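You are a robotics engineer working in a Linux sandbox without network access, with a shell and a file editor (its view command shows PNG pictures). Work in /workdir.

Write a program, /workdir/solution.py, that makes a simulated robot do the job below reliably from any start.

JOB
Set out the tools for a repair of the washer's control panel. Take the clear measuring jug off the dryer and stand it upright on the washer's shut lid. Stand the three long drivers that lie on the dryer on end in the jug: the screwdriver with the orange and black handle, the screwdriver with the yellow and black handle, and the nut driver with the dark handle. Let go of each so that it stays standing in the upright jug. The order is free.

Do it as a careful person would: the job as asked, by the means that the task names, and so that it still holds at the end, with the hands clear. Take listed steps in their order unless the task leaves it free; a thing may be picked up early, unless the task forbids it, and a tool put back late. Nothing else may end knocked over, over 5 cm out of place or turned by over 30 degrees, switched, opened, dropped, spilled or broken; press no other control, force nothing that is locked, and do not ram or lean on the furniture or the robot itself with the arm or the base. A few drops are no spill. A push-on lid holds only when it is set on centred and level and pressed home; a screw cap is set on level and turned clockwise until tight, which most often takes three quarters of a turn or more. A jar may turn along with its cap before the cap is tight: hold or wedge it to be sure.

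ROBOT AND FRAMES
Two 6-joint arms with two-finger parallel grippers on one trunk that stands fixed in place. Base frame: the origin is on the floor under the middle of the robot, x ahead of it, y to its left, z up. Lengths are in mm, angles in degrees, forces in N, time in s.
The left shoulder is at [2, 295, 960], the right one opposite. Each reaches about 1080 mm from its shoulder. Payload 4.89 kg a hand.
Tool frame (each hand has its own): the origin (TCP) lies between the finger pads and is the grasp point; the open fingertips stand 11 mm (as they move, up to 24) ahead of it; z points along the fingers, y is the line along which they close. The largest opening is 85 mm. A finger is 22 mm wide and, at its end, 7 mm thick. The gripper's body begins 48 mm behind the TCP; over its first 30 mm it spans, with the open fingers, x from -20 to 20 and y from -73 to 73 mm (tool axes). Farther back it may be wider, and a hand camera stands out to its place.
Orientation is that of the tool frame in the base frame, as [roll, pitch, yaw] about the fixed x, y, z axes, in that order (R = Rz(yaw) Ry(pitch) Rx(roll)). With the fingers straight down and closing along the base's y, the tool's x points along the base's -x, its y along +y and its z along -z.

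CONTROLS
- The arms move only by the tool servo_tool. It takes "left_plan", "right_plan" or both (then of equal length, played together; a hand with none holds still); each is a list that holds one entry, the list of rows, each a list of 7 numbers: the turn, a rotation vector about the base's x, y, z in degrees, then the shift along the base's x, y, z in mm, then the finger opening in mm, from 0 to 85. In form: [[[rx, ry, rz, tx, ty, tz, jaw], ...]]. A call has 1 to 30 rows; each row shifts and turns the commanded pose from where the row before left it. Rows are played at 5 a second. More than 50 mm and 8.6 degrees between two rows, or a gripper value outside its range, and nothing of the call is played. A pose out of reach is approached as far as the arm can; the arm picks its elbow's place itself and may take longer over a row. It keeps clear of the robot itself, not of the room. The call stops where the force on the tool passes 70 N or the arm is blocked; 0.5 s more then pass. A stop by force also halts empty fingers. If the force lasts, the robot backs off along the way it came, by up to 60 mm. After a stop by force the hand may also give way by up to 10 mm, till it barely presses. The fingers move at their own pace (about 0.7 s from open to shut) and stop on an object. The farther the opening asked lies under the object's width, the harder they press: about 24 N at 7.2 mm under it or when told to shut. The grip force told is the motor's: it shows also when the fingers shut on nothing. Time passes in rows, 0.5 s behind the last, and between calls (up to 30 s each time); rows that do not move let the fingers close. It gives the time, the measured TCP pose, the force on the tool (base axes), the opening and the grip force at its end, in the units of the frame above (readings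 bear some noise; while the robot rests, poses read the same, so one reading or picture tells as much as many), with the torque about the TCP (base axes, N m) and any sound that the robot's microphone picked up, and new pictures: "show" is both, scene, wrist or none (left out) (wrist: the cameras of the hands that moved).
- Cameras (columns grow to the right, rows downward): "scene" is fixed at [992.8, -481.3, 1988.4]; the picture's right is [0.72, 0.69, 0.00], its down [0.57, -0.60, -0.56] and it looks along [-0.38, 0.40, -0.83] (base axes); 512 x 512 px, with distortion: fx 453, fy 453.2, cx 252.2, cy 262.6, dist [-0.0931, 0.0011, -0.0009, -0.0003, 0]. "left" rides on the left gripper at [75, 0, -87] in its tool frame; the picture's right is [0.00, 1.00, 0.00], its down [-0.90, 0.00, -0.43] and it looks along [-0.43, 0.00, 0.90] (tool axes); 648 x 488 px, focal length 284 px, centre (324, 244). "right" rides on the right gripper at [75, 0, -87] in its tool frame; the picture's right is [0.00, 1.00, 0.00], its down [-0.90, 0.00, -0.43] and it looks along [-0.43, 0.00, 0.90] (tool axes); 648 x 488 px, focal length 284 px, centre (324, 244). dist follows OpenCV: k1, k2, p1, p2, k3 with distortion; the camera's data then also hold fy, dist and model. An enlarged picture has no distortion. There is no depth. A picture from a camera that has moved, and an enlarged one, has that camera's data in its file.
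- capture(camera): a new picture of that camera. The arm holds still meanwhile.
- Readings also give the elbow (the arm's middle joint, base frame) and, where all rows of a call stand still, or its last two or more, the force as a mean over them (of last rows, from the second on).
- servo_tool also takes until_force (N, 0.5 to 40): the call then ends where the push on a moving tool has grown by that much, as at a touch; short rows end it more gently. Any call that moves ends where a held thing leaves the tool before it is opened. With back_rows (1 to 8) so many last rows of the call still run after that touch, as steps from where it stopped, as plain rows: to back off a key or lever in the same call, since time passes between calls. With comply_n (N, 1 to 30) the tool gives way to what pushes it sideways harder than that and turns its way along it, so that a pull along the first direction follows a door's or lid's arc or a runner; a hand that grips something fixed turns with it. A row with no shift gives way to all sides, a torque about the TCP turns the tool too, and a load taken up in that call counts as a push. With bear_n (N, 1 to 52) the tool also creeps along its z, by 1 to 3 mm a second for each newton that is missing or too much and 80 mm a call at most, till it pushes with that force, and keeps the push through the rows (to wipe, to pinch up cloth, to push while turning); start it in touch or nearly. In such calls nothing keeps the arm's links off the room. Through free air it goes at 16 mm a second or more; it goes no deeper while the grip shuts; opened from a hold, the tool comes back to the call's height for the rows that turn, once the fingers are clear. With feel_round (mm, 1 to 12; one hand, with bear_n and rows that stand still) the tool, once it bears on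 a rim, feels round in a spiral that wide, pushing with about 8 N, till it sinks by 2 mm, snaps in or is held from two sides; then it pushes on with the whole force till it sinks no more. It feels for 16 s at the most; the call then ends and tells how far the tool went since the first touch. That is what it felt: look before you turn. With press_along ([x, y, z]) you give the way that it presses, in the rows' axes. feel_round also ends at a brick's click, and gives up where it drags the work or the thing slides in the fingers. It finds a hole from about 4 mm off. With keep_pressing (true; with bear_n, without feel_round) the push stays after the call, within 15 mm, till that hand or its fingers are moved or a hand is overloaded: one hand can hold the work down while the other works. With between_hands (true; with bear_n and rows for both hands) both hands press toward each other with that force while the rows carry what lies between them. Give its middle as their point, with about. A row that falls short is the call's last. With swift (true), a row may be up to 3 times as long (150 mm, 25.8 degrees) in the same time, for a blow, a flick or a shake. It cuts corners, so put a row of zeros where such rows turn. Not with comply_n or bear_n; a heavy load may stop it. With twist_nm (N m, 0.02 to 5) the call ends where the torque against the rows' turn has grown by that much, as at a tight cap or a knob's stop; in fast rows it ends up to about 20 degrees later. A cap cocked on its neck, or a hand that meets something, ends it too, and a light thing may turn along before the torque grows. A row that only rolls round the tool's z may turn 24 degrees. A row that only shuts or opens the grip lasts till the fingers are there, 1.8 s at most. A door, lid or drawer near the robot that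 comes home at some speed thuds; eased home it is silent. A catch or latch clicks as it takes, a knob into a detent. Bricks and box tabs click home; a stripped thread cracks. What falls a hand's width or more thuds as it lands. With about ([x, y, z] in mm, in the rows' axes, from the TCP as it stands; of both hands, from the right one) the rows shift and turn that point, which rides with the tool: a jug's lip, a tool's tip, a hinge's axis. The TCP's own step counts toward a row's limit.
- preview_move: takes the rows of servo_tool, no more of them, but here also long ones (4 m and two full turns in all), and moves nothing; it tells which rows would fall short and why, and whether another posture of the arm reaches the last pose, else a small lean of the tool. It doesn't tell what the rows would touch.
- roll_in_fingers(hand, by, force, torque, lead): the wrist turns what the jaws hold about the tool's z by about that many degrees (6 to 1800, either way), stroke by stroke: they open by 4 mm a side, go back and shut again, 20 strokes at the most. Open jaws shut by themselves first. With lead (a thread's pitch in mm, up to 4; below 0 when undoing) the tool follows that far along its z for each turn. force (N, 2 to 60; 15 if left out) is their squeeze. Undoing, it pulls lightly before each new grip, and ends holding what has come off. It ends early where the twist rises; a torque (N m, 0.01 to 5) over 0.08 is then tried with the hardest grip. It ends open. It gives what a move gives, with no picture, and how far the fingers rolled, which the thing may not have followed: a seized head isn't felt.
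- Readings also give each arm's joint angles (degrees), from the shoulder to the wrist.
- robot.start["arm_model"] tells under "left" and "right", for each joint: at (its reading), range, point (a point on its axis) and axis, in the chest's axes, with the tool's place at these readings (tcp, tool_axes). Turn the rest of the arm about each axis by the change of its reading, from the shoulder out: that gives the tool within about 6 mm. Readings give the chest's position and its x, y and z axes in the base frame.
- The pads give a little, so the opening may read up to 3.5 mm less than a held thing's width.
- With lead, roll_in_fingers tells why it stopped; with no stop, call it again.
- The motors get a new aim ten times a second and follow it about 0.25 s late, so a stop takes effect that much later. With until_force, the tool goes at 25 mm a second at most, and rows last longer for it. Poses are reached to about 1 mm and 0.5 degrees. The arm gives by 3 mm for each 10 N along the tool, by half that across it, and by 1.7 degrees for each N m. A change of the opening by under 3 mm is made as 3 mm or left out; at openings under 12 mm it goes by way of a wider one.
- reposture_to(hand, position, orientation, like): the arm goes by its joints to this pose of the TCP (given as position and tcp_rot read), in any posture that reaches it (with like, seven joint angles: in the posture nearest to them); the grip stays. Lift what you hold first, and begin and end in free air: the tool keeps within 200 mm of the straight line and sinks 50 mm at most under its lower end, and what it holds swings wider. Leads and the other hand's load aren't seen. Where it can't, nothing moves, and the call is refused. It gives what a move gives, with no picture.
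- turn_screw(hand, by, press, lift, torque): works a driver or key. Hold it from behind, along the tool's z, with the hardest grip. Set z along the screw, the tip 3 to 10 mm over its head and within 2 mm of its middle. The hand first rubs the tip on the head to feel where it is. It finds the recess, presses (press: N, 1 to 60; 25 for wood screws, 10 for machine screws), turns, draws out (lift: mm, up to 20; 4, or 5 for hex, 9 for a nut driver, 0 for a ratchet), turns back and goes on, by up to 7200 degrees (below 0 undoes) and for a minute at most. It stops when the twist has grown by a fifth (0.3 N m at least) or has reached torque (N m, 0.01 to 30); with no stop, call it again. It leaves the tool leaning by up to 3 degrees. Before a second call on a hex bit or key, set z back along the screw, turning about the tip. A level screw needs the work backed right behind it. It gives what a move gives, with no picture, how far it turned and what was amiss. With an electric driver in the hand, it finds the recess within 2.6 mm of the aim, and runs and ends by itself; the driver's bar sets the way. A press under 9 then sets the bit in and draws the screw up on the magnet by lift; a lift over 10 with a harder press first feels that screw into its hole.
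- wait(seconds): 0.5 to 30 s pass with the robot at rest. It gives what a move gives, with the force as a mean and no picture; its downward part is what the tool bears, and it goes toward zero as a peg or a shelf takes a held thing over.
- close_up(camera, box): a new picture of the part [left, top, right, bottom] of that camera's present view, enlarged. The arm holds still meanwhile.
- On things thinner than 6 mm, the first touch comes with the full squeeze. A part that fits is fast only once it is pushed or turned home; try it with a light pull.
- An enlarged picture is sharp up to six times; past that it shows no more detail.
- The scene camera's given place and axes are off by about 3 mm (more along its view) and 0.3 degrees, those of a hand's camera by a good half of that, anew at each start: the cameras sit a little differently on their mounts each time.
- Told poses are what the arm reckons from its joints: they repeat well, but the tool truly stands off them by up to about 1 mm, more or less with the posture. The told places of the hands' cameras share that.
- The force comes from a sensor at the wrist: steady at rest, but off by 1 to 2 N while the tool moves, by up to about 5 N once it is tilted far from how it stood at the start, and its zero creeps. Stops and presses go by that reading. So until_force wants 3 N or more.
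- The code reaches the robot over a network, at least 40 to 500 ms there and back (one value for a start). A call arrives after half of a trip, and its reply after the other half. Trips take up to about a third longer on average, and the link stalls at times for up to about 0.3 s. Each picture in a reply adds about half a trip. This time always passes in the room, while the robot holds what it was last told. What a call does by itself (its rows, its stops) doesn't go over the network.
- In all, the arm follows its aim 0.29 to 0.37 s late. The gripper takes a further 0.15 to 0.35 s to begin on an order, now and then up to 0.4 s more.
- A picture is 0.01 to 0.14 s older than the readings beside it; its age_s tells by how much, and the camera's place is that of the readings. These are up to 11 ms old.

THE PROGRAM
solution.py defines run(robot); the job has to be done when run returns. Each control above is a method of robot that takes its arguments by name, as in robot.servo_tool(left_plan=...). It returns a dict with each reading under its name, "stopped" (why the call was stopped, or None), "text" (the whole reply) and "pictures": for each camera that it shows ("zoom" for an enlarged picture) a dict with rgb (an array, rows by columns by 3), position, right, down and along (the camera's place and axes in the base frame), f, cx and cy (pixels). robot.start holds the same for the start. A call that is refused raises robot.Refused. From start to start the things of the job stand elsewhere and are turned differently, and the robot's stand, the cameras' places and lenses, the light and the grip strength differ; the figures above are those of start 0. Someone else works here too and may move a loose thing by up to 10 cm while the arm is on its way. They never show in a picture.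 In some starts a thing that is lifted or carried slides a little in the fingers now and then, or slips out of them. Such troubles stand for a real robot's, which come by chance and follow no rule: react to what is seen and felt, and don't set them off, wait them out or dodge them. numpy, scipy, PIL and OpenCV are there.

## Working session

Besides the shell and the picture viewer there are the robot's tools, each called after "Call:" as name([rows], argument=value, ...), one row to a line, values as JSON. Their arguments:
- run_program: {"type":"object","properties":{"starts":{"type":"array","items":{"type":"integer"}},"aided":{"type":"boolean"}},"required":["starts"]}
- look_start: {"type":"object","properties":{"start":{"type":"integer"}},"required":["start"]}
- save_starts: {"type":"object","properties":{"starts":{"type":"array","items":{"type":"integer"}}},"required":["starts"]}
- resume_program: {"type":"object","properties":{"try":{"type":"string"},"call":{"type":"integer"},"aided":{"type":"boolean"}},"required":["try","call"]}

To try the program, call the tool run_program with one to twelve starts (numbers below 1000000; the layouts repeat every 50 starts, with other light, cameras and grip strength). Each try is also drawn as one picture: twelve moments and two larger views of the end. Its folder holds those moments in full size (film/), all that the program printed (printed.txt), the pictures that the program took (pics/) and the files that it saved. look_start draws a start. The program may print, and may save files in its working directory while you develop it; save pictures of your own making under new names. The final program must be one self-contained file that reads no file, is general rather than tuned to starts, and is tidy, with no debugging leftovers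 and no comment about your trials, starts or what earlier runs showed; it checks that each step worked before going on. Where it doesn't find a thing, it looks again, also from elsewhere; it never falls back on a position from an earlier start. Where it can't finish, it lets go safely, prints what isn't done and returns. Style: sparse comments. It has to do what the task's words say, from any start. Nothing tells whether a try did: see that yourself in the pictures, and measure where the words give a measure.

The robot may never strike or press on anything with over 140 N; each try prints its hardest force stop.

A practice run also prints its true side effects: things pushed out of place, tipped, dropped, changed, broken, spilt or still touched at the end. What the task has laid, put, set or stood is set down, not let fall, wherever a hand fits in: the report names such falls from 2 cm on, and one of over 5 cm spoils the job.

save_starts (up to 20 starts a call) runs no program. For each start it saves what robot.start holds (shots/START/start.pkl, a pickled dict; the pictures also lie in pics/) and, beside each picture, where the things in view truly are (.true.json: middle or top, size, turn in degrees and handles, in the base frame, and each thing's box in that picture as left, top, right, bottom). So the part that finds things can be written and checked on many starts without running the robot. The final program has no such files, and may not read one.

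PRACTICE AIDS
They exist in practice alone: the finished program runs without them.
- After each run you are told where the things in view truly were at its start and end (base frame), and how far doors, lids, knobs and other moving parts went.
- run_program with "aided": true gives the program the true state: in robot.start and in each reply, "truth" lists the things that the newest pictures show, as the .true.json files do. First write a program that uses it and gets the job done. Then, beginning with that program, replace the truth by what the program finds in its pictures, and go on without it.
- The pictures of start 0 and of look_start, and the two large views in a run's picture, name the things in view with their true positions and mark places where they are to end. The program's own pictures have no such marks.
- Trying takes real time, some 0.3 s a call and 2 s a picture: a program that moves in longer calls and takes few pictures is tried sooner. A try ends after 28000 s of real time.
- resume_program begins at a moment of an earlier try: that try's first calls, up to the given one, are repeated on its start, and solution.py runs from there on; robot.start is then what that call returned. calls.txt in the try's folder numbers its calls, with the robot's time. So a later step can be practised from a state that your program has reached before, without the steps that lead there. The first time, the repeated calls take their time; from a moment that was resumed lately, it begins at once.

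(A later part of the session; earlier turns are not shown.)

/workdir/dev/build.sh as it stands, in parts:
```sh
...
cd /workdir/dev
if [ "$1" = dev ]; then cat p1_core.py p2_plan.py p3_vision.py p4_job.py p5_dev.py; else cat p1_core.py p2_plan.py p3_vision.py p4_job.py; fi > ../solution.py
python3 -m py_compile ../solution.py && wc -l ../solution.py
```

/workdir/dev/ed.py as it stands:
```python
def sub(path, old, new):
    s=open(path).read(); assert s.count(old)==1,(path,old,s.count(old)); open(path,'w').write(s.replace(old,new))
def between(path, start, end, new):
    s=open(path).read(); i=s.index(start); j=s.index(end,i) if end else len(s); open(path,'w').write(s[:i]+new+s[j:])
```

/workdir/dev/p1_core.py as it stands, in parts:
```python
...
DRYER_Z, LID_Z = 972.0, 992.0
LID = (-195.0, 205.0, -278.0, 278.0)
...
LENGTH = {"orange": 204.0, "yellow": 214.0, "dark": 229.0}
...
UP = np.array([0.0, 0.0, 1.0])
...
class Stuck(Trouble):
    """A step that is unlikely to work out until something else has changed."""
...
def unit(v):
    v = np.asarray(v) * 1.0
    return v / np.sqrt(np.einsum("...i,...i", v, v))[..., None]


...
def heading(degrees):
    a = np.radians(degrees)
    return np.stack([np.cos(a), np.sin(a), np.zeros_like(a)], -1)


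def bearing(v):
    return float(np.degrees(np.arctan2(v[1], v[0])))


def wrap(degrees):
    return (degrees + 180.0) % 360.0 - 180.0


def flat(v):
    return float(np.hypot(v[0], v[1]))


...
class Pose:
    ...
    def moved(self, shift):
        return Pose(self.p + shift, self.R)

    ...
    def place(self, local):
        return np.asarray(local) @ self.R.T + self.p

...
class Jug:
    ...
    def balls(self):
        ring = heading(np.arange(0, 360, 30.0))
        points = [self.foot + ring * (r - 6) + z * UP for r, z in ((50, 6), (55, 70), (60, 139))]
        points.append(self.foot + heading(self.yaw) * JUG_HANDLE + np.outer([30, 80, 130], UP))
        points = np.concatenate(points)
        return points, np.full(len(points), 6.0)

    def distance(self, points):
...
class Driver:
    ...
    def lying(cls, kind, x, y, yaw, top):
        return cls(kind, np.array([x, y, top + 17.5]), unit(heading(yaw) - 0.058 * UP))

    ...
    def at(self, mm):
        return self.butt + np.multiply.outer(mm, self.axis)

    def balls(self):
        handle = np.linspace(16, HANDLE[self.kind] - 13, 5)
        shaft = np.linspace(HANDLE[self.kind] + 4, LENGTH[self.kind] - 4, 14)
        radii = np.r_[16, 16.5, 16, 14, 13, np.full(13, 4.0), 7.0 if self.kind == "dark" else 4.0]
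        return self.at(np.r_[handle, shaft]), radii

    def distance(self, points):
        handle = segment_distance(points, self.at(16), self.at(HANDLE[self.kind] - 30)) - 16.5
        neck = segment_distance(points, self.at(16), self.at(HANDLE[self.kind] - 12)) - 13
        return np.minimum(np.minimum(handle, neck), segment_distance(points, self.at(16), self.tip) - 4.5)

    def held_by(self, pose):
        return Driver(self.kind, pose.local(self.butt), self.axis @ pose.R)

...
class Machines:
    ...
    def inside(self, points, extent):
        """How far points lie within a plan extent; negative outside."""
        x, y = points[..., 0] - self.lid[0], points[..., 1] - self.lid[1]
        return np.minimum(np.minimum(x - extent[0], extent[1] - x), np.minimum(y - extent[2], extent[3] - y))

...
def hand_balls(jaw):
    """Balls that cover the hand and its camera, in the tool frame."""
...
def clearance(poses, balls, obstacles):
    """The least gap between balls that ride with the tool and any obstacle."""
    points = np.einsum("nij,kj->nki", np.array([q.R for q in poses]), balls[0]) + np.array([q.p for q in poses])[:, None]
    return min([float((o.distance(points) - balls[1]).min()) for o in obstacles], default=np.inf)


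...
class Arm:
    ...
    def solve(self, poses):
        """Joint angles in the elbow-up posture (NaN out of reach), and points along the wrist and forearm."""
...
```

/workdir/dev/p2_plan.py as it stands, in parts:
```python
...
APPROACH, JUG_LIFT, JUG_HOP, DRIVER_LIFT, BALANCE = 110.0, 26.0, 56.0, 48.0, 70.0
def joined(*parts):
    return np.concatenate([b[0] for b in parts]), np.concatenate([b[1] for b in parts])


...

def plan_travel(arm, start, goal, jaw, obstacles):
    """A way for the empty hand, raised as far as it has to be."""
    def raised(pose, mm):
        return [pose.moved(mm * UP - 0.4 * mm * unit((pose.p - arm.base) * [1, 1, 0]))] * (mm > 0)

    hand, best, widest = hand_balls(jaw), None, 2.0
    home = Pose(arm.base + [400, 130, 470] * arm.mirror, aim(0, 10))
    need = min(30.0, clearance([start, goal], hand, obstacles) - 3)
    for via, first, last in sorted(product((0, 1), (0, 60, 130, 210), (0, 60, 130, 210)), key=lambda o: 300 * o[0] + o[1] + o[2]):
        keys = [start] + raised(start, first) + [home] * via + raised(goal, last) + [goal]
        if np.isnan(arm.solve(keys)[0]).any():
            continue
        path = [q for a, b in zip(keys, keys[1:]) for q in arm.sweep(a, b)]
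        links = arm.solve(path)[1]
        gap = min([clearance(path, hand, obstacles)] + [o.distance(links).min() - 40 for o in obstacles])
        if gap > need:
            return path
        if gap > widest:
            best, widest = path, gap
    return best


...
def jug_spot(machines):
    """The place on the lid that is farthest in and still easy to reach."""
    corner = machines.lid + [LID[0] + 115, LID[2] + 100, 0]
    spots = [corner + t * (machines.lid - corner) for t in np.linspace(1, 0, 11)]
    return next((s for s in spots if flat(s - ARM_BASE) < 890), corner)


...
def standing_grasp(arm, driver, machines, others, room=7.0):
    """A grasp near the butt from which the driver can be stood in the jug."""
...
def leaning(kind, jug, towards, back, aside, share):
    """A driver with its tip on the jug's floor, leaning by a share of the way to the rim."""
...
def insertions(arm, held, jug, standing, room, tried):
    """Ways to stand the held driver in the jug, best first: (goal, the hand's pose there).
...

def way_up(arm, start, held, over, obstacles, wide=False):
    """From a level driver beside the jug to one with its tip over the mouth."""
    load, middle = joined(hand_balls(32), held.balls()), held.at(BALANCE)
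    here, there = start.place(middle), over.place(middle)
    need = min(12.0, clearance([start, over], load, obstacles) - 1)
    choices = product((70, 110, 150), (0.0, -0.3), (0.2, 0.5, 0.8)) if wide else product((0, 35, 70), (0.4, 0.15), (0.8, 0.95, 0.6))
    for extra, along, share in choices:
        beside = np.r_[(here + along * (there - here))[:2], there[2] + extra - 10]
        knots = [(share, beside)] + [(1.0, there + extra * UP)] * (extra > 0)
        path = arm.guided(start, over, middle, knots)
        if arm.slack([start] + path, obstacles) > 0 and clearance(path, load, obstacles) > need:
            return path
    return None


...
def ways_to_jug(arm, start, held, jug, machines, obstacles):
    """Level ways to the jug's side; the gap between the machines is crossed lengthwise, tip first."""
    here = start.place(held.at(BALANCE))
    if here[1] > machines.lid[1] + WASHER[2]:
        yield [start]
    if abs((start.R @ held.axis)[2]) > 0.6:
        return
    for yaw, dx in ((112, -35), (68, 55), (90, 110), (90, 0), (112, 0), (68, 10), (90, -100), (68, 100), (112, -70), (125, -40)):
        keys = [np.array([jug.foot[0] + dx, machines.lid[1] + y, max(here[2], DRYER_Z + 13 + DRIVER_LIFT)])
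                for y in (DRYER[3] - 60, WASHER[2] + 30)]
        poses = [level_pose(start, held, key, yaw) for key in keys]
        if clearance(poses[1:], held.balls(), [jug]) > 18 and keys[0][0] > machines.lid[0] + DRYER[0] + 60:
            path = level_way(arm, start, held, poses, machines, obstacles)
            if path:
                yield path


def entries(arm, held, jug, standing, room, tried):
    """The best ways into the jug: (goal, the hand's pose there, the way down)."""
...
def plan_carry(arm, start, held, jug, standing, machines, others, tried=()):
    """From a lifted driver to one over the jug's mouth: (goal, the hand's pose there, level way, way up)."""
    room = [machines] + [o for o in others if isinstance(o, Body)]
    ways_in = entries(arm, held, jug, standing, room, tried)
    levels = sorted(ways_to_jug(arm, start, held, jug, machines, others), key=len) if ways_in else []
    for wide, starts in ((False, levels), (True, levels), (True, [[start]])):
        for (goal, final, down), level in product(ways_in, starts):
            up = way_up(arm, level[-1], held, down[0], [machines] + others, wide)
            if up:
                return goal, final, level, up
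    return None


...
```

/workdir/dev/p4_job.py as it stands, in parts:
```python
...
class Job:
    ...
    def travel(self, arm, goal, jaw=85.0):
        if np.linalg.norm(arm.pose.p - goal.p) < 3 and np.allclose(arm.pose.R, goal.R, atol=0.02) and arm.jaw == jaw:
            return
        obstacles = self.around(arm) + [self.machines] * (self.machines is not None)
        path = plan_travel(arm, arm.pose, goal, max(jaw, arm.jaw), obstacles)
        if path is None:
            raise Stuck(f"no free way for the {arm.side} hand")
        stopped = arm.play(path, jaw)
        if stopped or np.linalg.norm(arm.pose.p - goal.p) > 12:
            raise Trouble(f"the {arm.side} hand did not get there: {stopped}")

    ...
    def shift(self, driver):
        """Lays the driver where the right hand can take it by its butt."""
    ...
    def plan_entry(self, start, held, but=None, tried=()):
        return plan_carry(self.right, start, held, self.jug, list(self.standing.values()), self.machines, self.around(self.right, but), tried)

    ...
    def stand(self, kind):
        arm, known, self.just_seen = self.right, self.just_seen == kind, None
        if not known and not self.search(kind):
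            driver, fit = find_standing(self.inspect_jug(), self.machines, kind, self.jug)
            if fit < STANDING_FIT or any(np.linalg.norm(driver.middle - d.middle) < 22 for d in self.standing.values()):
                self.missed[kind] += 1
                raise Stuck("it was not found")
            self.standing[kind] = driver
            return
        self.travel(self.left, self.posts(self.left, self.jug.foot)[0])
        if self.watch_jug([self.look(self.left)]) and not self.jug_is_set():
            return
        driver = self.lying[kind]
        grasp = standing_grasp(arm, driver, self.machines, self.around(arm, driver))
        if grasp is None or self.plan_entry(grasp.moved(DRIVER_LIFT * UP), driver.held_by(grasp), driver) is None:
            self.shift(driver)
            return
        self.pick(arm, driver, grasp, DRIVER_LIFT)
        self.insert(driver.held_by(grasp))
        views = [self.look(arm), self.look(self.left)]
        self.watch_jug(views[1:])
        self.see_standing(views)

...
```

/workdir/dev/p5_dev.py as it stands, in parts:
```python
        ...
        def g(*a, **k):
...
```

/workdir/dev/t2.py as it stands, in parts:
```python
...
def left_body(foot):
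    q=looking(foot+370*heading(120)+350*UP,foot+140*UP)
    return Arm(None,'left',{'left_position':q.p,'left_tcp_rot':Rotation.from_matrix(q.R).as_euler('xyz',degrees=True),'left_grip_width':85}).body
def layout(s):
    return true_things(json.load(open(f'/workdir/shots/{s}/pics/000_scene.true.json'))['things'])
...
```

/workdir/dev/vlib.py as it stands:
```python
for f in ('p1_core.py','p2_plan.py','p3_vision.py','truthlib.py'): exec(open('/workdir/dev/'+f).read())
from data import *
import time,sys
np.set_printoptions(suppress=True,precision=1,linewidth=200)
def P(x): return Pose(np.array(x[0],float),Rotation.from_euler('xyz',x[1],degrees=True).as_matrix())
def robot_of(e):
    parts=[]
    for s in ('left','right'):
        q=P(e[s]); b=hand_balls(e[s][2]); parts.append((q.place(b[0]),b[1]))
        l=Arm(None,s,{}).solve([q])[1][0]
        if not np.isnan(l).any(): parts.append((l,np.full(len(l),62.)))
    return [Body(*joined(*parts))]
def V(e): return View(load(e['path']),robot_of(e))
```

```bash
cd /workdir/dev && cat > t26.py <<'E'
from t2 import *
arm=Arm(None,'right',{}); M=Machines(np.array([732.,401,992])); jug=Jug(np.array([652.,220,992]),-155); LB=left_body(jug.foot)
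def mk(k,mid,tip): a=unit(np.array(tip,float)-mid); return Driver(k,np.array(mid)-50*a,a)
st=[mk('orange',[688,206,1143],[649,230,996]),mk('yellow',[619,193,1146],[684,207,996])]
ah=bearing(jug.foot-arm.base)
for standing,D in (([],mk('orange',[784,-66,987],[887,-180,978])),(st[:1],mk('yellow',[678,-416,987],[709,-256,977])),(st,mk('dark',[580,-418,987],[580,-239,978]))):
    oth=[jug,LB]+standing; g=standing_grasp(arm,D,M,oth); held=D.held_by(g); s=g.moved(48*UP)
    ins=insertions(arm,held,jug,standing,[M,LB],())
    print(D.kind,len(ins),sorted({round(wrap(bearing(-G.axis)-ah)) for G,f in ins}))
    en=entries(arm,held,jug,standing,[M,LB],())
    lv=list(ways_to_jug(arm,s,held,jug,M,oth)); print(' levels',[(l[-1].place(held.at(70))-jug.foot,round(bearing(l[-1].R@held.axis)),arm.solve([l[-1]])[0][0]) for l in lv])
    for G,f,dn in en:
        print('  a%.0f'%wrap(bearing(-G.axis)-ah),'off %.0f'%wrap(bearing(f.R[:,2])-ah),arm.solve([dn[0]])[0][0],[[way_up(arm,l[-1],held,dn[0],[M]+oth,w) is not None for w in (0,1)] for l in lv+[[s]]])
E
python3 t26.py
```

```text
orange 155 [-135, -120, -105, -90, -75, -60, 60, 75, 90, 105, 120]
 levels [(array([  55., -126.,   42.]), 68, array([ 17.,  27.,  88., 145.,  58., 138.])), (array([ 110., -126.,   42.]), 90, array([ 13.,  40.,  63., 114.,  48., 108.])), (array([ 100., -126.,   42.]), 68, array([ 16.,  32.,  80., 142.,  58., 137.]))]
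  a60 off -19 [ 48.  42.  24. 110. 104. -10.] [[False, False], [False, False], [False, False], [True, False]]
  a75 off -19 [ 48.  34.  40. 123. 105. -11.] [[False, True], [False, False], [False, True], [True, True]]
  a-60 off 19 [ 26.  43.  21. 102.  62.  -7.] [[False, False], [False, False], [False, False], [True, False]]
  a-75 off 19 [ 24.  34.  39. 115.  59.  -5.] [[False, False], [False, False], [True, False], [True, False]]
  a-105 off 14 [ 25.  30.  46. 120.  63.  -4.] [[False, True], [False, False], [True, True], [True, True]]
  a105 off -14 [ 46.  29.  48. 126. 100. -13.] [[False, True], [False, False], [False, True], [True, True]]
yellow 157 [60, 75, 90, 105, 120, 135, 150]
 levels [(array([  55., -126.,   42.]), 68, array([ 17.,  27.,  88., 145.,  58., 138.])), (array([ 110., -126.,   42.]), 90, array([ 13.,  40.,  63., 114.,  48., 108.])), (array([ 100., -126.,   42.]), 68, array([ 16.,  32.,  80., 142.,  58., 137.]))]
  a60 off -20 [ 49.  42.  22. 107. 105. -10.] [[False, False], [False, False], [False, False], [True, False]]
  a75 off -20 [ 49.  33.  40. 121. 106. -11.] [[False, False], [False, False], [False, False], [True, False]]
  a105 off -15 [ 47.  28.  49. 126. 101. -13.] [[False, True], [False, False], [False, False], [True, True]]
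  a120 off -11 [ 45.  22.  59. 135.  97. -14.] [[False, True], [False, False], [False, True], [True, True]]
  a150 off -5 [ 39.  16.  71. 146.  87. -12.] [[False, True], [False, False], [False, True], [True, True]]
dark 152 [-165, -150, -135, 30, 45, 60, 75, 90, 105, 120, 135, 150]
 levels [(array([  55., -126.,   42.]), 68, array([ 17.,  27.,  88., 145.,  58., 138.])), (array([ 110., -126.,   42.]), 90, array([ 13.,  40.,  63., 114.,  48., 108.])), (array([ 100., -126.,   42.]), 68, array([ 16.,  32.,  80., 142.,  58., 137.]))]
  a75 off -22 [ 51.  35.  36. 119. 110. -12.] [[False, False], [False, False], [False, False], [False, False]]
  a75 off -20 [ 50.  35.  36. 119. 108. -11.] [[False, False], [False, False], [False, False], [False, False]]
  a120 off 34 [ 35.  35.  27.  91.  63. -64.] [[False, False], [False, False], [False, False], [False, False]]
  a-135 off 8 [ 24.  20.  63. 137.  64.  -2.] [[False, True], [False, False], [True, True], [True, True]]
  a-135 off -6 [ 29.  21.  60. 134.  80.  13.] [[False, True], [False, False], [True, True], [True, True]]
  a120 off 18 [ 37.  26.  45. 113.  71. -45.] [[False, False], [False, False], [False, False], [True, True]]
```

```bash
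cd /workdir/dev && mkdir -p old2 && cp p?_*.py old2/ && python3 - <<'E'
from ed import *
sub('p2_plan.py','''def plan_travel(arm, start, goal, jaw, obstacles):
    """A way for the empty hand, raised as far as it has to be."""''','''def plan_travel(arm, start, goal, load, obstacles):
    """A way by turns of the joints, raised as far as it has to be."""''')
sub('p2_plan.py','''    hand, best, widest = hand_balls(jaw), None, 2.0
''','''    best, widest = None, 2.0
''')
sub('p2_plan.py',"clearance([start, goal], hand, obstacles) - 3)","clearance([start, goal], load, obstacles) - 3)")
sub('p2_plan.py',"gap = min([clearance(path, hand, obstacles)] +","gap = min([clearance(path, load, obstacles)] +")
sub('p4_job.py',"plan_travel(arm, arm.pose, goal, max(jaw, arm.jaw), obstacles)","plan_travel(arm, arm.pose, goal, hand_balls(max(jaw, arm.jaw)), obstacles)")
sub('p2_plan.py','''def way_up(arm, start, held, over, obstacles, wide=False):
    """From a level driver beside the jug to one with its tip over the mouth."""
    load, middle = joined(hand_balls(32), held.balls()), held.at(BALANCE)
    here, there = start.place(middle), over.place(middle)
    need = min(12.0, clearance([start, over], load, obstacles) - 1)
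    choices = product((70, 110, 150), (0.0, -0.3), (0.2, 0.5, 0.8)) if wide else product((0, 35, 70), (0.4, 0.15), (0.8, 0.95, 0.6))
    for extra, along, share in choices:
''','''def way_up(arm, start, held, over, obstacles, style):
    """From a level driver beside the jug to one with its tip over the mouth: by a close, a wide or a free swing."""
    load, middle = joined(hand_balls(32), held.balls()), held.at(BALANCE)
    if style == "free":
        return plan_travel(arm, start, over, load, obstacles)
    here, there = start.place(middle), over.place(middle)
    need = min(12.0, clearance([start, over], load, obstacles) - 1)
    choices = {"close": ((0, 35, 70), (0.4, 0.15), (0.8, 0.95, 0.6)), "wide": ((70, 110, 150), (0.0, -0.3), (0.2, 0.5, 0.8))}
    for extra, along, share in product(*choices[style]):
''')
sub('p2_plan.py','''    for wide, starts in ((False, levels), (True, levels), (True, [[start]])):
        for (goal, final, down), level in product(ways_in, starts):
            up = way_up(arm, level[-1], held, down[0], [machines] + others, wide)
''','''    for choice, style in product((ways_in[:3], ways_in[3:]), ("close", "wide", "free")):
        for (goal, final, down), level in product(choice, levels + [[start]] * (style == "free")):
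            up = way_up(arm, level[-1], held, down[0], [machines] + others, style)
''')
sub('p2_plan.py','''(90, -100), (68, 100), (112, -70), (125, -40)):''','''(90, -100), (68, 100), (112, -70), (125, -40),
                    (125, -80), (140, -50)):''')
sub('p4_job.py','''        if grasp is None or self.plan_entry(grasp.moved(DRIVER_LIFT * UP), driver.held_by(grasp), driver) is None:
            self.shift(driver)
            return
''','''        plan = grasp and self.plan_entry(grasp.moved(DRIVER_LIFT * UP), driver.held_by(grasp), driver)
        if plan is None:
            if grasp and known:
                raise Stuck("there is no way into the jug")
            self.shift(driver)
            return
''')
E
cat > t27.py <<'E'
from t2 import *
from collections import Counter
# whole insertion sequence with any jug yaw and place, standing drivers disturbed
rng=np.random.default_rng(int(sys.argv[1])); N=int(sys.argv[2]); wild=int(sys.argv[3])
arm=Arm(None,'right',{}); C=Counter(); _wu=way_up; last=[None]
def way_up(*a):
    r=_wu(*a)
    if r: last[0]=a[-1]
    return r
for n in range(N):
    s=rng.integers(30); M=layout(s)['machines']; goal=jug_spot(M)
    while True:
        foot=goal+heading(rng.uniform(0,360))*rng.uniform(0,100 if wild else 8)
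        if M.inside(foot,LID)>53: break
    jug=Jug(foot,rng.uniform(0,360)); LB=left_body(foot); ah=bearing(foot-arm.base); standing=[]; txt=''
    for k in LENGTH:
        D=Driver.lying(k,M.lid[0]-80,M.lid[1]-700,rng.uniform(50,130),DRYER_Z); oth=[jug,LB]+standing
        g=standing_grasp(arm,D,M,oth); held=D.held_by(g); t=time.time()
        pe=plan_carry(arm,g.moved(48*UP),held,jug,standing,M,oth)
        if pe is None:
            C[k,'none']+=1; print('NONE',s,k,foot-goal,round(flat(foot-arm.base)),round(jug.yaw),txt,len(insertions(arm,held,jug,standing,[M,LB],())),len(entries(arm,held,jug,standing,[M,LB],())),flush=True); break
        a=bearing(-pe[0].axis); C[k,last[0],len(pe[2])>1]+=1
        for _ in range(50):
            b=a+rng.normal()*(40 if wild else 8); G=leaning(k,jug,b,rng.uniform(5,38),rng.uniform(-3,12),1)
            if all((o.distance(G.balls()[0])-G.balls()[1]).min()>-2 for o in standing): break
        standing.append(G); txt+=f' {wrap(a-ah):.0f}>{wrap(b-ah):.0f}'
print(sorted(C.items(),key=str))
E
python3 t27.py 1 60 0 > /tmp/a.txt & python3 t27.py 2 60 1 > /tmp/b.txt; wait; cat /tmp/a.txt /tmp/b.txt
```

```text
[(('dark', None, True), 60), (('orange', None, True), 60), (('yellow', None, True), 60)]
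[(('dark', None, True), 60), (('orange', None, True), 60), (('yellow', None, True), 60)]
```

```bash
cd /workdir/dev; ls; wc -l p*.py; cat build.sh; cat p1_core.py
```

```text
build.sh
data.py
ed.py
exec_aided.py
exp_grasp.py
exp_jug.py
explore1.py
io_.py
kin.py
montage.py
old
old2
p1_core.py
p2_plan.py
p3_vision.py
p4_job.py
p5_dev.py
summ.py
t1.py
t10.py
t11.py
t12.py
t13.py
t14.py
t15.py
t16.py
t17.py
t18.py
t19.py
t2.py
t20.py
t21.py
t22.py
t23.py
t24.py
t25.py
t26.py
t27.py
t3.py
t4.py
t5.py
t6.py
t7.py
t8.py
t9.py
truthlib.py
vlib.py
  379 p1_core.py
  358 p2_plan.py
  359 p3_vision.py
  387 p4_job.py
   65 p5_dev.py
 1548 total
#!/bin/sh
cd /workdir/dev
if [ "$1" = dev ]; then cat p1_core.py p2_plan.py p3_vision.py p4_job.py p5_dev.py; else cat p1_core.py p2_plan.py p3_vision.py p4_job.py; fi > ../solution.py
python3 -m py_compile ../solution.py && wc -l ../solution.py
"""Stand the measuring jug on the washer's lid, then stand the three long drivers in it."""
from collections import Counter
from dataclasses import dataclass
from itertools import islice, product

import cv2
import numpy as np
from scipy import ndimage
from scipy.spatial.distance import cdist
from scipy.spatial.transform import Rotation

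# Sizes of the things in mm. Plan extents (x0, x1, y0, y1) count from the middle of the lid.
DRYER_Z, LID_Z = 972.0, 992.0
LID = (-195.0, 205.0, -278.0, 278.0)
DRYER = (-232.0, 290.0, -1068.0, -400.0)
WASHER = (-275.0, 251.0, -337.0, 343.0)
JUG_H, JUG_FOOT, JUG_RIM, JUG_FLOOR, JUG_HANDLE = 145.0, 48.0, 60.0, 4.0, 93.0
LENGTH = {"orange": 204.0, "yellow": 214.0, "dark": 229.0}
HANDLE = {"orange": 100.0, "yellow": 107.0, "dark": 105.0}
RADIUS_AT_RIM = {"orange": 15.5, "yellow": 15.0, "dark": 12.5}
NAME = {"jug": "measuring jug", "orange": "orange screwdriver", "yellow": "yellow screwdriver", "dark": "nut driver"}

UP = np.array([0.0, 0.0, 1.0])
FINGERS_DOWN = np.diag([-1.0, 1.0, -1.0])
ARM_BASE = np.array([60.0, -420.0, 960.0])
UPPER_ARM, FOREARM, WRIST_SIDE, WRIST_LINK, TOOL = 425.0, 392.2, 133.3, 99.7, 242.0
JOINT_LOW = np.array([-100.0, -60.0, 14.0, -55.0, 25.0, -172.0])
JOINT_HIGH = np.array([120.0, 100.0, 150.0, 260.0, 155.0, 172.0])


class Trouble(Exception):
    """A step that did not work out."""


class Stuck(Trouble):
    """A step that is unlikely to work out until something else has changed."""


# ---------------------------------------------------------------- geometry

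def unit(v):
    v = np.asarray(v) * 1.0
    return v / np.sqrt(np.einsum("...i,...i", v, v))[..., None]


def turn(axis, degrees):
    return Rotation.from_rotvec(unit(axis) * np.radians(degrees)).as_matrix()


def heading(degrees):
    a = np.radians(degrees)
    return np.stack([np.cos(a), np.sin(a), np.zeros_like(a)], -1)


def bearing(v):
    return float(np.degrees(np.arctan2(v[1], v[0])))


def wrap(degrees):
    return (degrees + 180.0) % 360.0 - 180.0


def flat(v):
    return float(np.hypot(v[0], v[1]))


def frame(z, x):
    """Axes with z as given and x as near to the given one as can be."""
    z = unit(z)
    x = unit(x - (x @ z) * z)
    return np.stack([x, np.cross(z, x), z], 1)


def aim(azimuth, pitch):
    """Fingers raised by pitch from straight down towards azimuth, the camera behind them."""
    return turn(UP, azimuth) @ turn([0, 1, 0], -pitch) @ FINGERS_DOWN


def segment_distance(points, a, b):
    t = np.clip((points - a) @ (b - a) / ((b - a) @ (b - a)), 0, 1)
    return np.linalg.norm(points - a - t[..., None] * (b - a), axis=-1)


@dataclass
class Pose:
    p: np.ndarray
    R: np.ndarray

    def moved(self, shift):
        return Pose(self.p + shift, self.R)

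    def backed(self, mm):
        return self.moved(-mm * self.R[:, 2])

    def turned(self, R, about):
        return Pose(about + R @ (self.p - about), R @ self.R)

    def place(self, local):
        return np.asarray(local) @ self.R.T + self.p

    def local(self, points):
        return (np.asarray(points) - self.p) @ self.R


def sample(curve, mm=30.0, degrees=6.5):
    """Poses along curve(0..1), no more than one row apart."""
    probe = [curve(t) for t in np.linspace(0, 1, 7)]
    rows = 0.0
    for a, b in zip(probe, probe[1:]):
        angle = np.degrees(np.arccos(np.clip((np.trace(a.R.T @ b.R) - 1) / 2, -1, 1)))
        rows = max(rows, 6 * np.linalg.norm(b.p - a.p) / mm, 6 * angle / degrees)
    n = int(rows) + 1
    return [curve(k / n) for k in range(1, n + 1)]


def line(a, b, mm=30.0, about=np.zeros(3), spin=0.0):
    """From a to b with the tool's point `about` going straight, and `spin` degrees about the vertical."""
    rest = Rotation.from_matrix(turn(UP, -spin) @ b.R @ a.R.T).as_rotvec()
    start, end = a.place(about), b.place(about)

    def curve(t):
        R = turn(UP, spin * t) @ Rotation.from_rotvec(rest * t).as_matrix() @ a.R
        return Pose(start + t * (end - start) - R @ about, R)
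    return sample(curve, mm)


# ---------------------------------------------------------------- things

@dataclass
class Jug:
    foot: np.ndarray
    yaw: float

    @property
    def middle(self):
        return self.foot

    def balls(self):
        ring = heading(np.arange(0, 360, 30.0))
        points = [self.foot + ring * (r - 6) + z * UP for r, z in ((50, 6), (55, 70), (60, 139))]
        points.append(self.foot + heading(self.yaw) * JUG_HANDLE + np.outer([30, 80, 130], UP))
        points = np.concatenate(points)
        return points, np.full(len(points), 6.0)

    def distance(self, points):
        d = points - self.foot
        r, z = np.hypot(d[..., 0], d[..., 1]), d[..., 2]
        wall = JUG_FOOT - 1 + (JUG_RIM - JUG_FOOT) * np.clip(z / JUG_H, 0, 1)
        out = np.hypot(r - wall, np.maximum(z - JUG_H, 0)) - 1.5
        h = heading(self.yaw)
        for (r0, z0), (r1, z1), size in (((60, 131), (JUG_HANDLE, 128), 10), ((JUG_HANDLE, 128), (JUG_HANDLE, 30), 10),
                                         ((-58, 125), (-68, 141), 5)):
            out = np.minimum(out, segment_distance(d, r0 * h + z0 * UP, r1 * h + z1 * UP) - size)
        return out


@dataclass
class Driver:
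    kind: str
    butt: np.ndarray
    axis: np.ndarray

    @classmethod
    def lying(cls, kind, x, y, yaw, top):
        return cls(kind, np.array([x, y, top + 17.5]), unit(heading(yaw) - 0.058 * UP))

    @property
    def tip(self):
        return self.at(LENGTH[self.kind])

    @property
    def middle(self):
        return self.at(50)

    @property
    def yaw(self):
        return bearing(self.axis)

    def at(self, mm):
        return self.butt + np.multiply.outer(mm, self.axis)

    def balls(self):
        handle = np.linspace(16, HANDLE[self.kind] - 13, 5)
        shaft = np.linspace(HANDLE[self.kind] + 4, LENGTH[self.kind] - 4, 14)
        radii = np.r_[16, 16.5, 16, 14, 13, np.full(13, 4.0), 7.0 if self.kind == "dark" else 4.0]
        return self.at(np.r_[handle, shaft]), radii

    def distance(self, points):
        handle = segment_distance(points, self.at(16), self.at(HANDLE[self.kind] - 30)) - 16.5
        neck = segment_distance(points, self.at(16), self.at(HANDLE[self.kind] - 12)) - 13
        return np.minimum(np.minimum(handle, neck), segment_distance(points, self.at(16), self.tip) - 4.5)

    def held_by(self, pose):
        return Driver(self.kind, pose.local(self.butt), self.axis @ pose.R)

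    def placed_by(self, pose):
        return Driver(self.kind, pose.place(self.butt), pose.R @ self.axis)


@dataclass
class Clutter:
    """Another low thing on the dryer, as a rounded bar."""
    a: np.ndarray
    b: np.ndarray
    radius: float

    def distance(self, points):
        level = points * [1, 1, 0] + self.a[2] * UP
        beside = segment_distance(level, self.a, self.b) - self.radius
        above = points[..., 2] - (DRYER_Z + 31)
        return np.hypot(np.maximum(beside, 0), np.maximum(above, 0)) + np.minimum(np.maximum(beside, above), 0)


@dataclass
class Body:
    """An arm with its hand, as balls."""
    centres: np.ndarray
    radii: np.ndarray

    def distance(self, points):
        return (cdist(points.reshape(-1, 3), self.centres) - self.radii).min(1).reshape(points.shape[:-1])


@dataclass
class Machines:
    lid: np.ndarray

    def inside(self, points, extent):
        """How far points lie within a plan extent; negative outside."""
        x, y = points[..., 0] - self.lid[0], points[..., 1] - self.lid[1]
        return np.minimum(np.minimum(x - extent[0], extent[1] - x), np.minimum(y - extent[2], extent[3] - y))

    def top(self, points):
        on = np.maximum(self.inside(points, DRYER), self.inside(points, WASHER)) > 0
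        return np.where(self.inside(points, LID) > 0, LID_Z, np.where(on, DRYER_Z, DRYER_Z - 40))

    def spots(self, step, beyond=0.0):
        """A grid of points on both tops, reaching this far beyond their edges."""
        x, y = np.meshgrid(np.arange(WASHER[0] - beyond, DRYER[1], step), np.arange(DRYER[2] - beyond, WASHER[3] + beyond, step))
        points = self.lid + np.c_[x.ravel(), y.ravel(), 0 * x.ravel()]
        points[:, 2] = np.maximum(self.top(points), DRYER_Z)
        return points[np.maximum(self.inside(points, DRYER), self.inside(points, WASHER)) > -beyond]

    def within(self, point, extent, margin):
        """The nearest point that lies this far inside a plan extent."""
        low, high = self.lid[:2] + extent[::2], self.lid[:2] + extent[1::2]
        return np.r_[np.clip(point[:2], low + margin, high - margin), point[2]]

    def distance(self, points):
        x, y, z = points[..., 0] - self.lid[0], points[..., 1] - self.lid[1], points[..., 2]
        lid = np.hypot(np.minimum(self.inside(points, LID), 0), np.maximum(z - LID_Z, 0))
        foot = np.where(y > WASHER[2] - 30, WASHER[1], DRYER[1])
        knobs = np.clip((z - DRYER_Z - 25) * 0.8, 0, 26)
        panel = np.maximum(0.9 * (foot - x) + 0.43 * (z - DRYER_Z) - knobs, z - 1135)
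        walls = np.minimum(y - DRYER[2] + 380, DRYER[1] + 130 - x)
        return np.minimum(np.minimum(z - DRYER_Z, lid), np.minimum(panel, walls))


def hand_balls(jaw):
    """Balls that cover the hand and its camera, in the tool frame."""
    w, end = jaw / 2, fingertip(jaw)
    balls = [(0, 0, -100, 42), (0, 0, -140, 42), (0, 0, -190, 46), (0, 0, -TOOL, 60), (80, 0, -98, 28), (52, 0, -115, 22)]
    for s in (-1, 1):
        balls += [(x, s * (w + 4), end - back, 4.5) for x in (-7, 7) for back in (4.5, 15, 26, 36)]
        balls += [(0, s * (w + 13), end - 48, 14), (0, s * (w + 17), -55, 17), (0, s * 46, -80, 21), (0, s * 18, -68, 22)]
    balls = np.array(balls, float)
    return balls[:, :3], balls[:, 3]


def fingertip(jaw):
    return 24.0 - 13.0 * (jaw / 85.0) ** 2.4


def clearance(poses, balls, obstacles):
    """The least gap between balls that ride with the tool and any obstacle."""
    points = np.einsum("nij,kj->nki", np.array([q.R for q in poses]), balls[0]) + np.array([q.p for q in poses])[:, None]
    return min([float((o.distance(points) - balls[1]).min()) for o in obstacles], default=np.inf)


# ---------------------------------------------------------------- arms

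class Arm:
    def __init__(self, robot, side, readings):
        self.robot, self.side, self.readings = robot, side, readings
        self.mirror = np.array([1.0, 1.0 if side == "right" else -1.0, 1.0])
        self.base = ARM_BASE * self.mirror
        self.jaw = 85.0

    @property
    def pose(self):
        angles = self.readings[self.side + "_tcp_rot"]
        return Pose(np.array(self.readings[self.side + "_position"], float),
                    Rotation.from_euler("xyz", angles, degrees=True).as_matrix())

    @property
    def width(self):
        return float(self.readings[self.side + "_grip_width"])

    @property
    def body(self):
        points, radii = hand_balls(self.width)
        links = self.solve([self.pose])[1][0]
        links = links[~np.isnan(links).any(1)]
        return Body(np.r_[self.pose.place(points), links], np.r_[radii, np.full(len(links), 62.0)])

    def solve(self, poses):
        """Joint angles in the elbow-up posture (NaN out of reach), and points along the wrist and forearm."""
        R = np.array([q.R for q in poses])
        x, z = R[:, :, 0] * self.mirror, R[:, :, 2] * self.mirror
        w = np.array([q.p for q in poses]) * self.mirror - TOOL * z - ARM_BASE
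        with np.errstate(invalid="ignore"):
            pan = np.degrees(np.arctan2(w[:, 1], w[:, 0]) - np.arcsin(WRIST_SIDE / (np.hypot(w[:, 0], w[:, 1]))))
            out, side = heading(pan), heading(pan + 90)
            link = unit(np.cross(side, z))
            wrist = w + WRIST_LINK * link
            u, v = (wrist * out).sum(1), wrist[:, 2]
            elbow = np.arccos((u * u + v * v - UPPER_ARM ** 2 - FOREARM ** 2) / (2 * UPPER_ARM * FOREARM))
            lift = np.arctan2(u, v) - np.arctan2(FOREARM * np.sin(elbow), UPPER_ARM + FOREARM * np.cos(elbow))
            bend = lift + elbow + np.arctan2(-link[:, 2], -(link * out).sum(1))
            swing = np.arccos((z * side).sum(1))
            roll = np.arctan2((np.cross(link, x) * z).sum(1), (link * x).sum(1))
        joint = UPPER_ARM * (np.sin(lift)[:, None] * out + np.cos(lift)[:, None] * UP)
        end = wrist - WRIST_SIDE * side
        links = np.stack([wrist, end, (wrist + end) / 2, 0.75 * end + 0.25 * joint, (end + joint) / 2], 1)
        return np.c_[pan, np.degrees(np.c_[lift, elbow, bend, swing, roll])], (links + ARM_BASE) * self.mirror

    def forward(self, joints):
        pan, lift, elbow, bend, swing, roll = joints
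        out, side = heading(pan), heading(pan + 90)
        up = [turn(side, a) @ UP for a in (lift, lift + elbow)]
        link = turn(side, lift + elbow - bend) @ -out
        z = turn(link, swing) @ side
        p = UPPER_ARM * up[0] + FOREARM * up[1] + WRIST_SIDE * side - WRIST_LINK * link + TOOL * z + ARM_BASE
        return Pose(p * self.mirror, frame(z * self.mirror, turn(z, roll) @ link * self.mirror))

    def slack(self, poses, obstacles=()):
        """Degrees to the nearest joint limit along a path; negative where the arm can't follow it."""
        joints, links = self.solve(poses)
        if np.isnan(joints).any() or np.abs(np.diff(joints[:, 5])).max(initial=0) > 170:
            return -1.0
        if any(o.distance(links).min() < 70 for o in obstacles):
            return -1.0
        return float(np.minimum(joints - JOINT_LOW, JOINT_HIGH - joints).min())

    def sweep(self, a, b):
        """From a to b by even turns of the joints."""
        qa, qb = self.solve([a, b])[0]
        return sample(lambda t: self.forward(qa + t * (qb - qa)), 42.0, 7.5)

    def guided(self, a, b, about, knots):
        """Like sweep, but the tool's point `about` passes through knots, given as (share of the turn, point)."""
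        qa, qb = self.solve([a, b])[0]
        knots = [(0.0, a.place(about))] + knots + [(1.0, b.place(about))]
        path = []
        for (s0, p0), (s1, p1) in zip(knots, knots[1:]):
            def curve(t):
                R = self.forward(qa + (s0 + t * (s1 - s0)) * (qb - qa)).R
                return Pose(p0 + t * (p1 - p0) - R @ about, R)
            path += sample(curve, 28.0)
        return path

    def play(self, path, jaw=None, **options):
        """Follows the path; returns why it was stopped, or None."""
        self.jaw = self.jaw if jaw is None else float(jaw)
        rows = []
        for a, b in zip([self.pose] + path, path):
            spin, shift = np.degrees(Rotation.from_matrix(b.R @ a.R.T).as_rotvec()), b.p - a.p
            parts = int(max(np.linalg.norm(spin) / 8.4, np.linalg.norm(shift) / 48)) + 1
            rows += [[*spin / parts, *shift / parts, self.jaw]] * parts
        for part in np.array_split(np.round(rows, 3), (len(rows) + 29) // 30):
            reply = self.robot.servo_tool(**{self.side + "_plan": [part.tolist()]}, **options)
            self.readings.update(reply)
            if reply["stopped"]:
                return reply["stopped"]
        return None

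    def grip(self, jaw, rows=3):
        self.jaw = float(jaw)
        self.readings.update(self.robot.servo_tool(**{self.side + "_plan": [[[0] * 6 + [self.jaw]] * rows]}))
```

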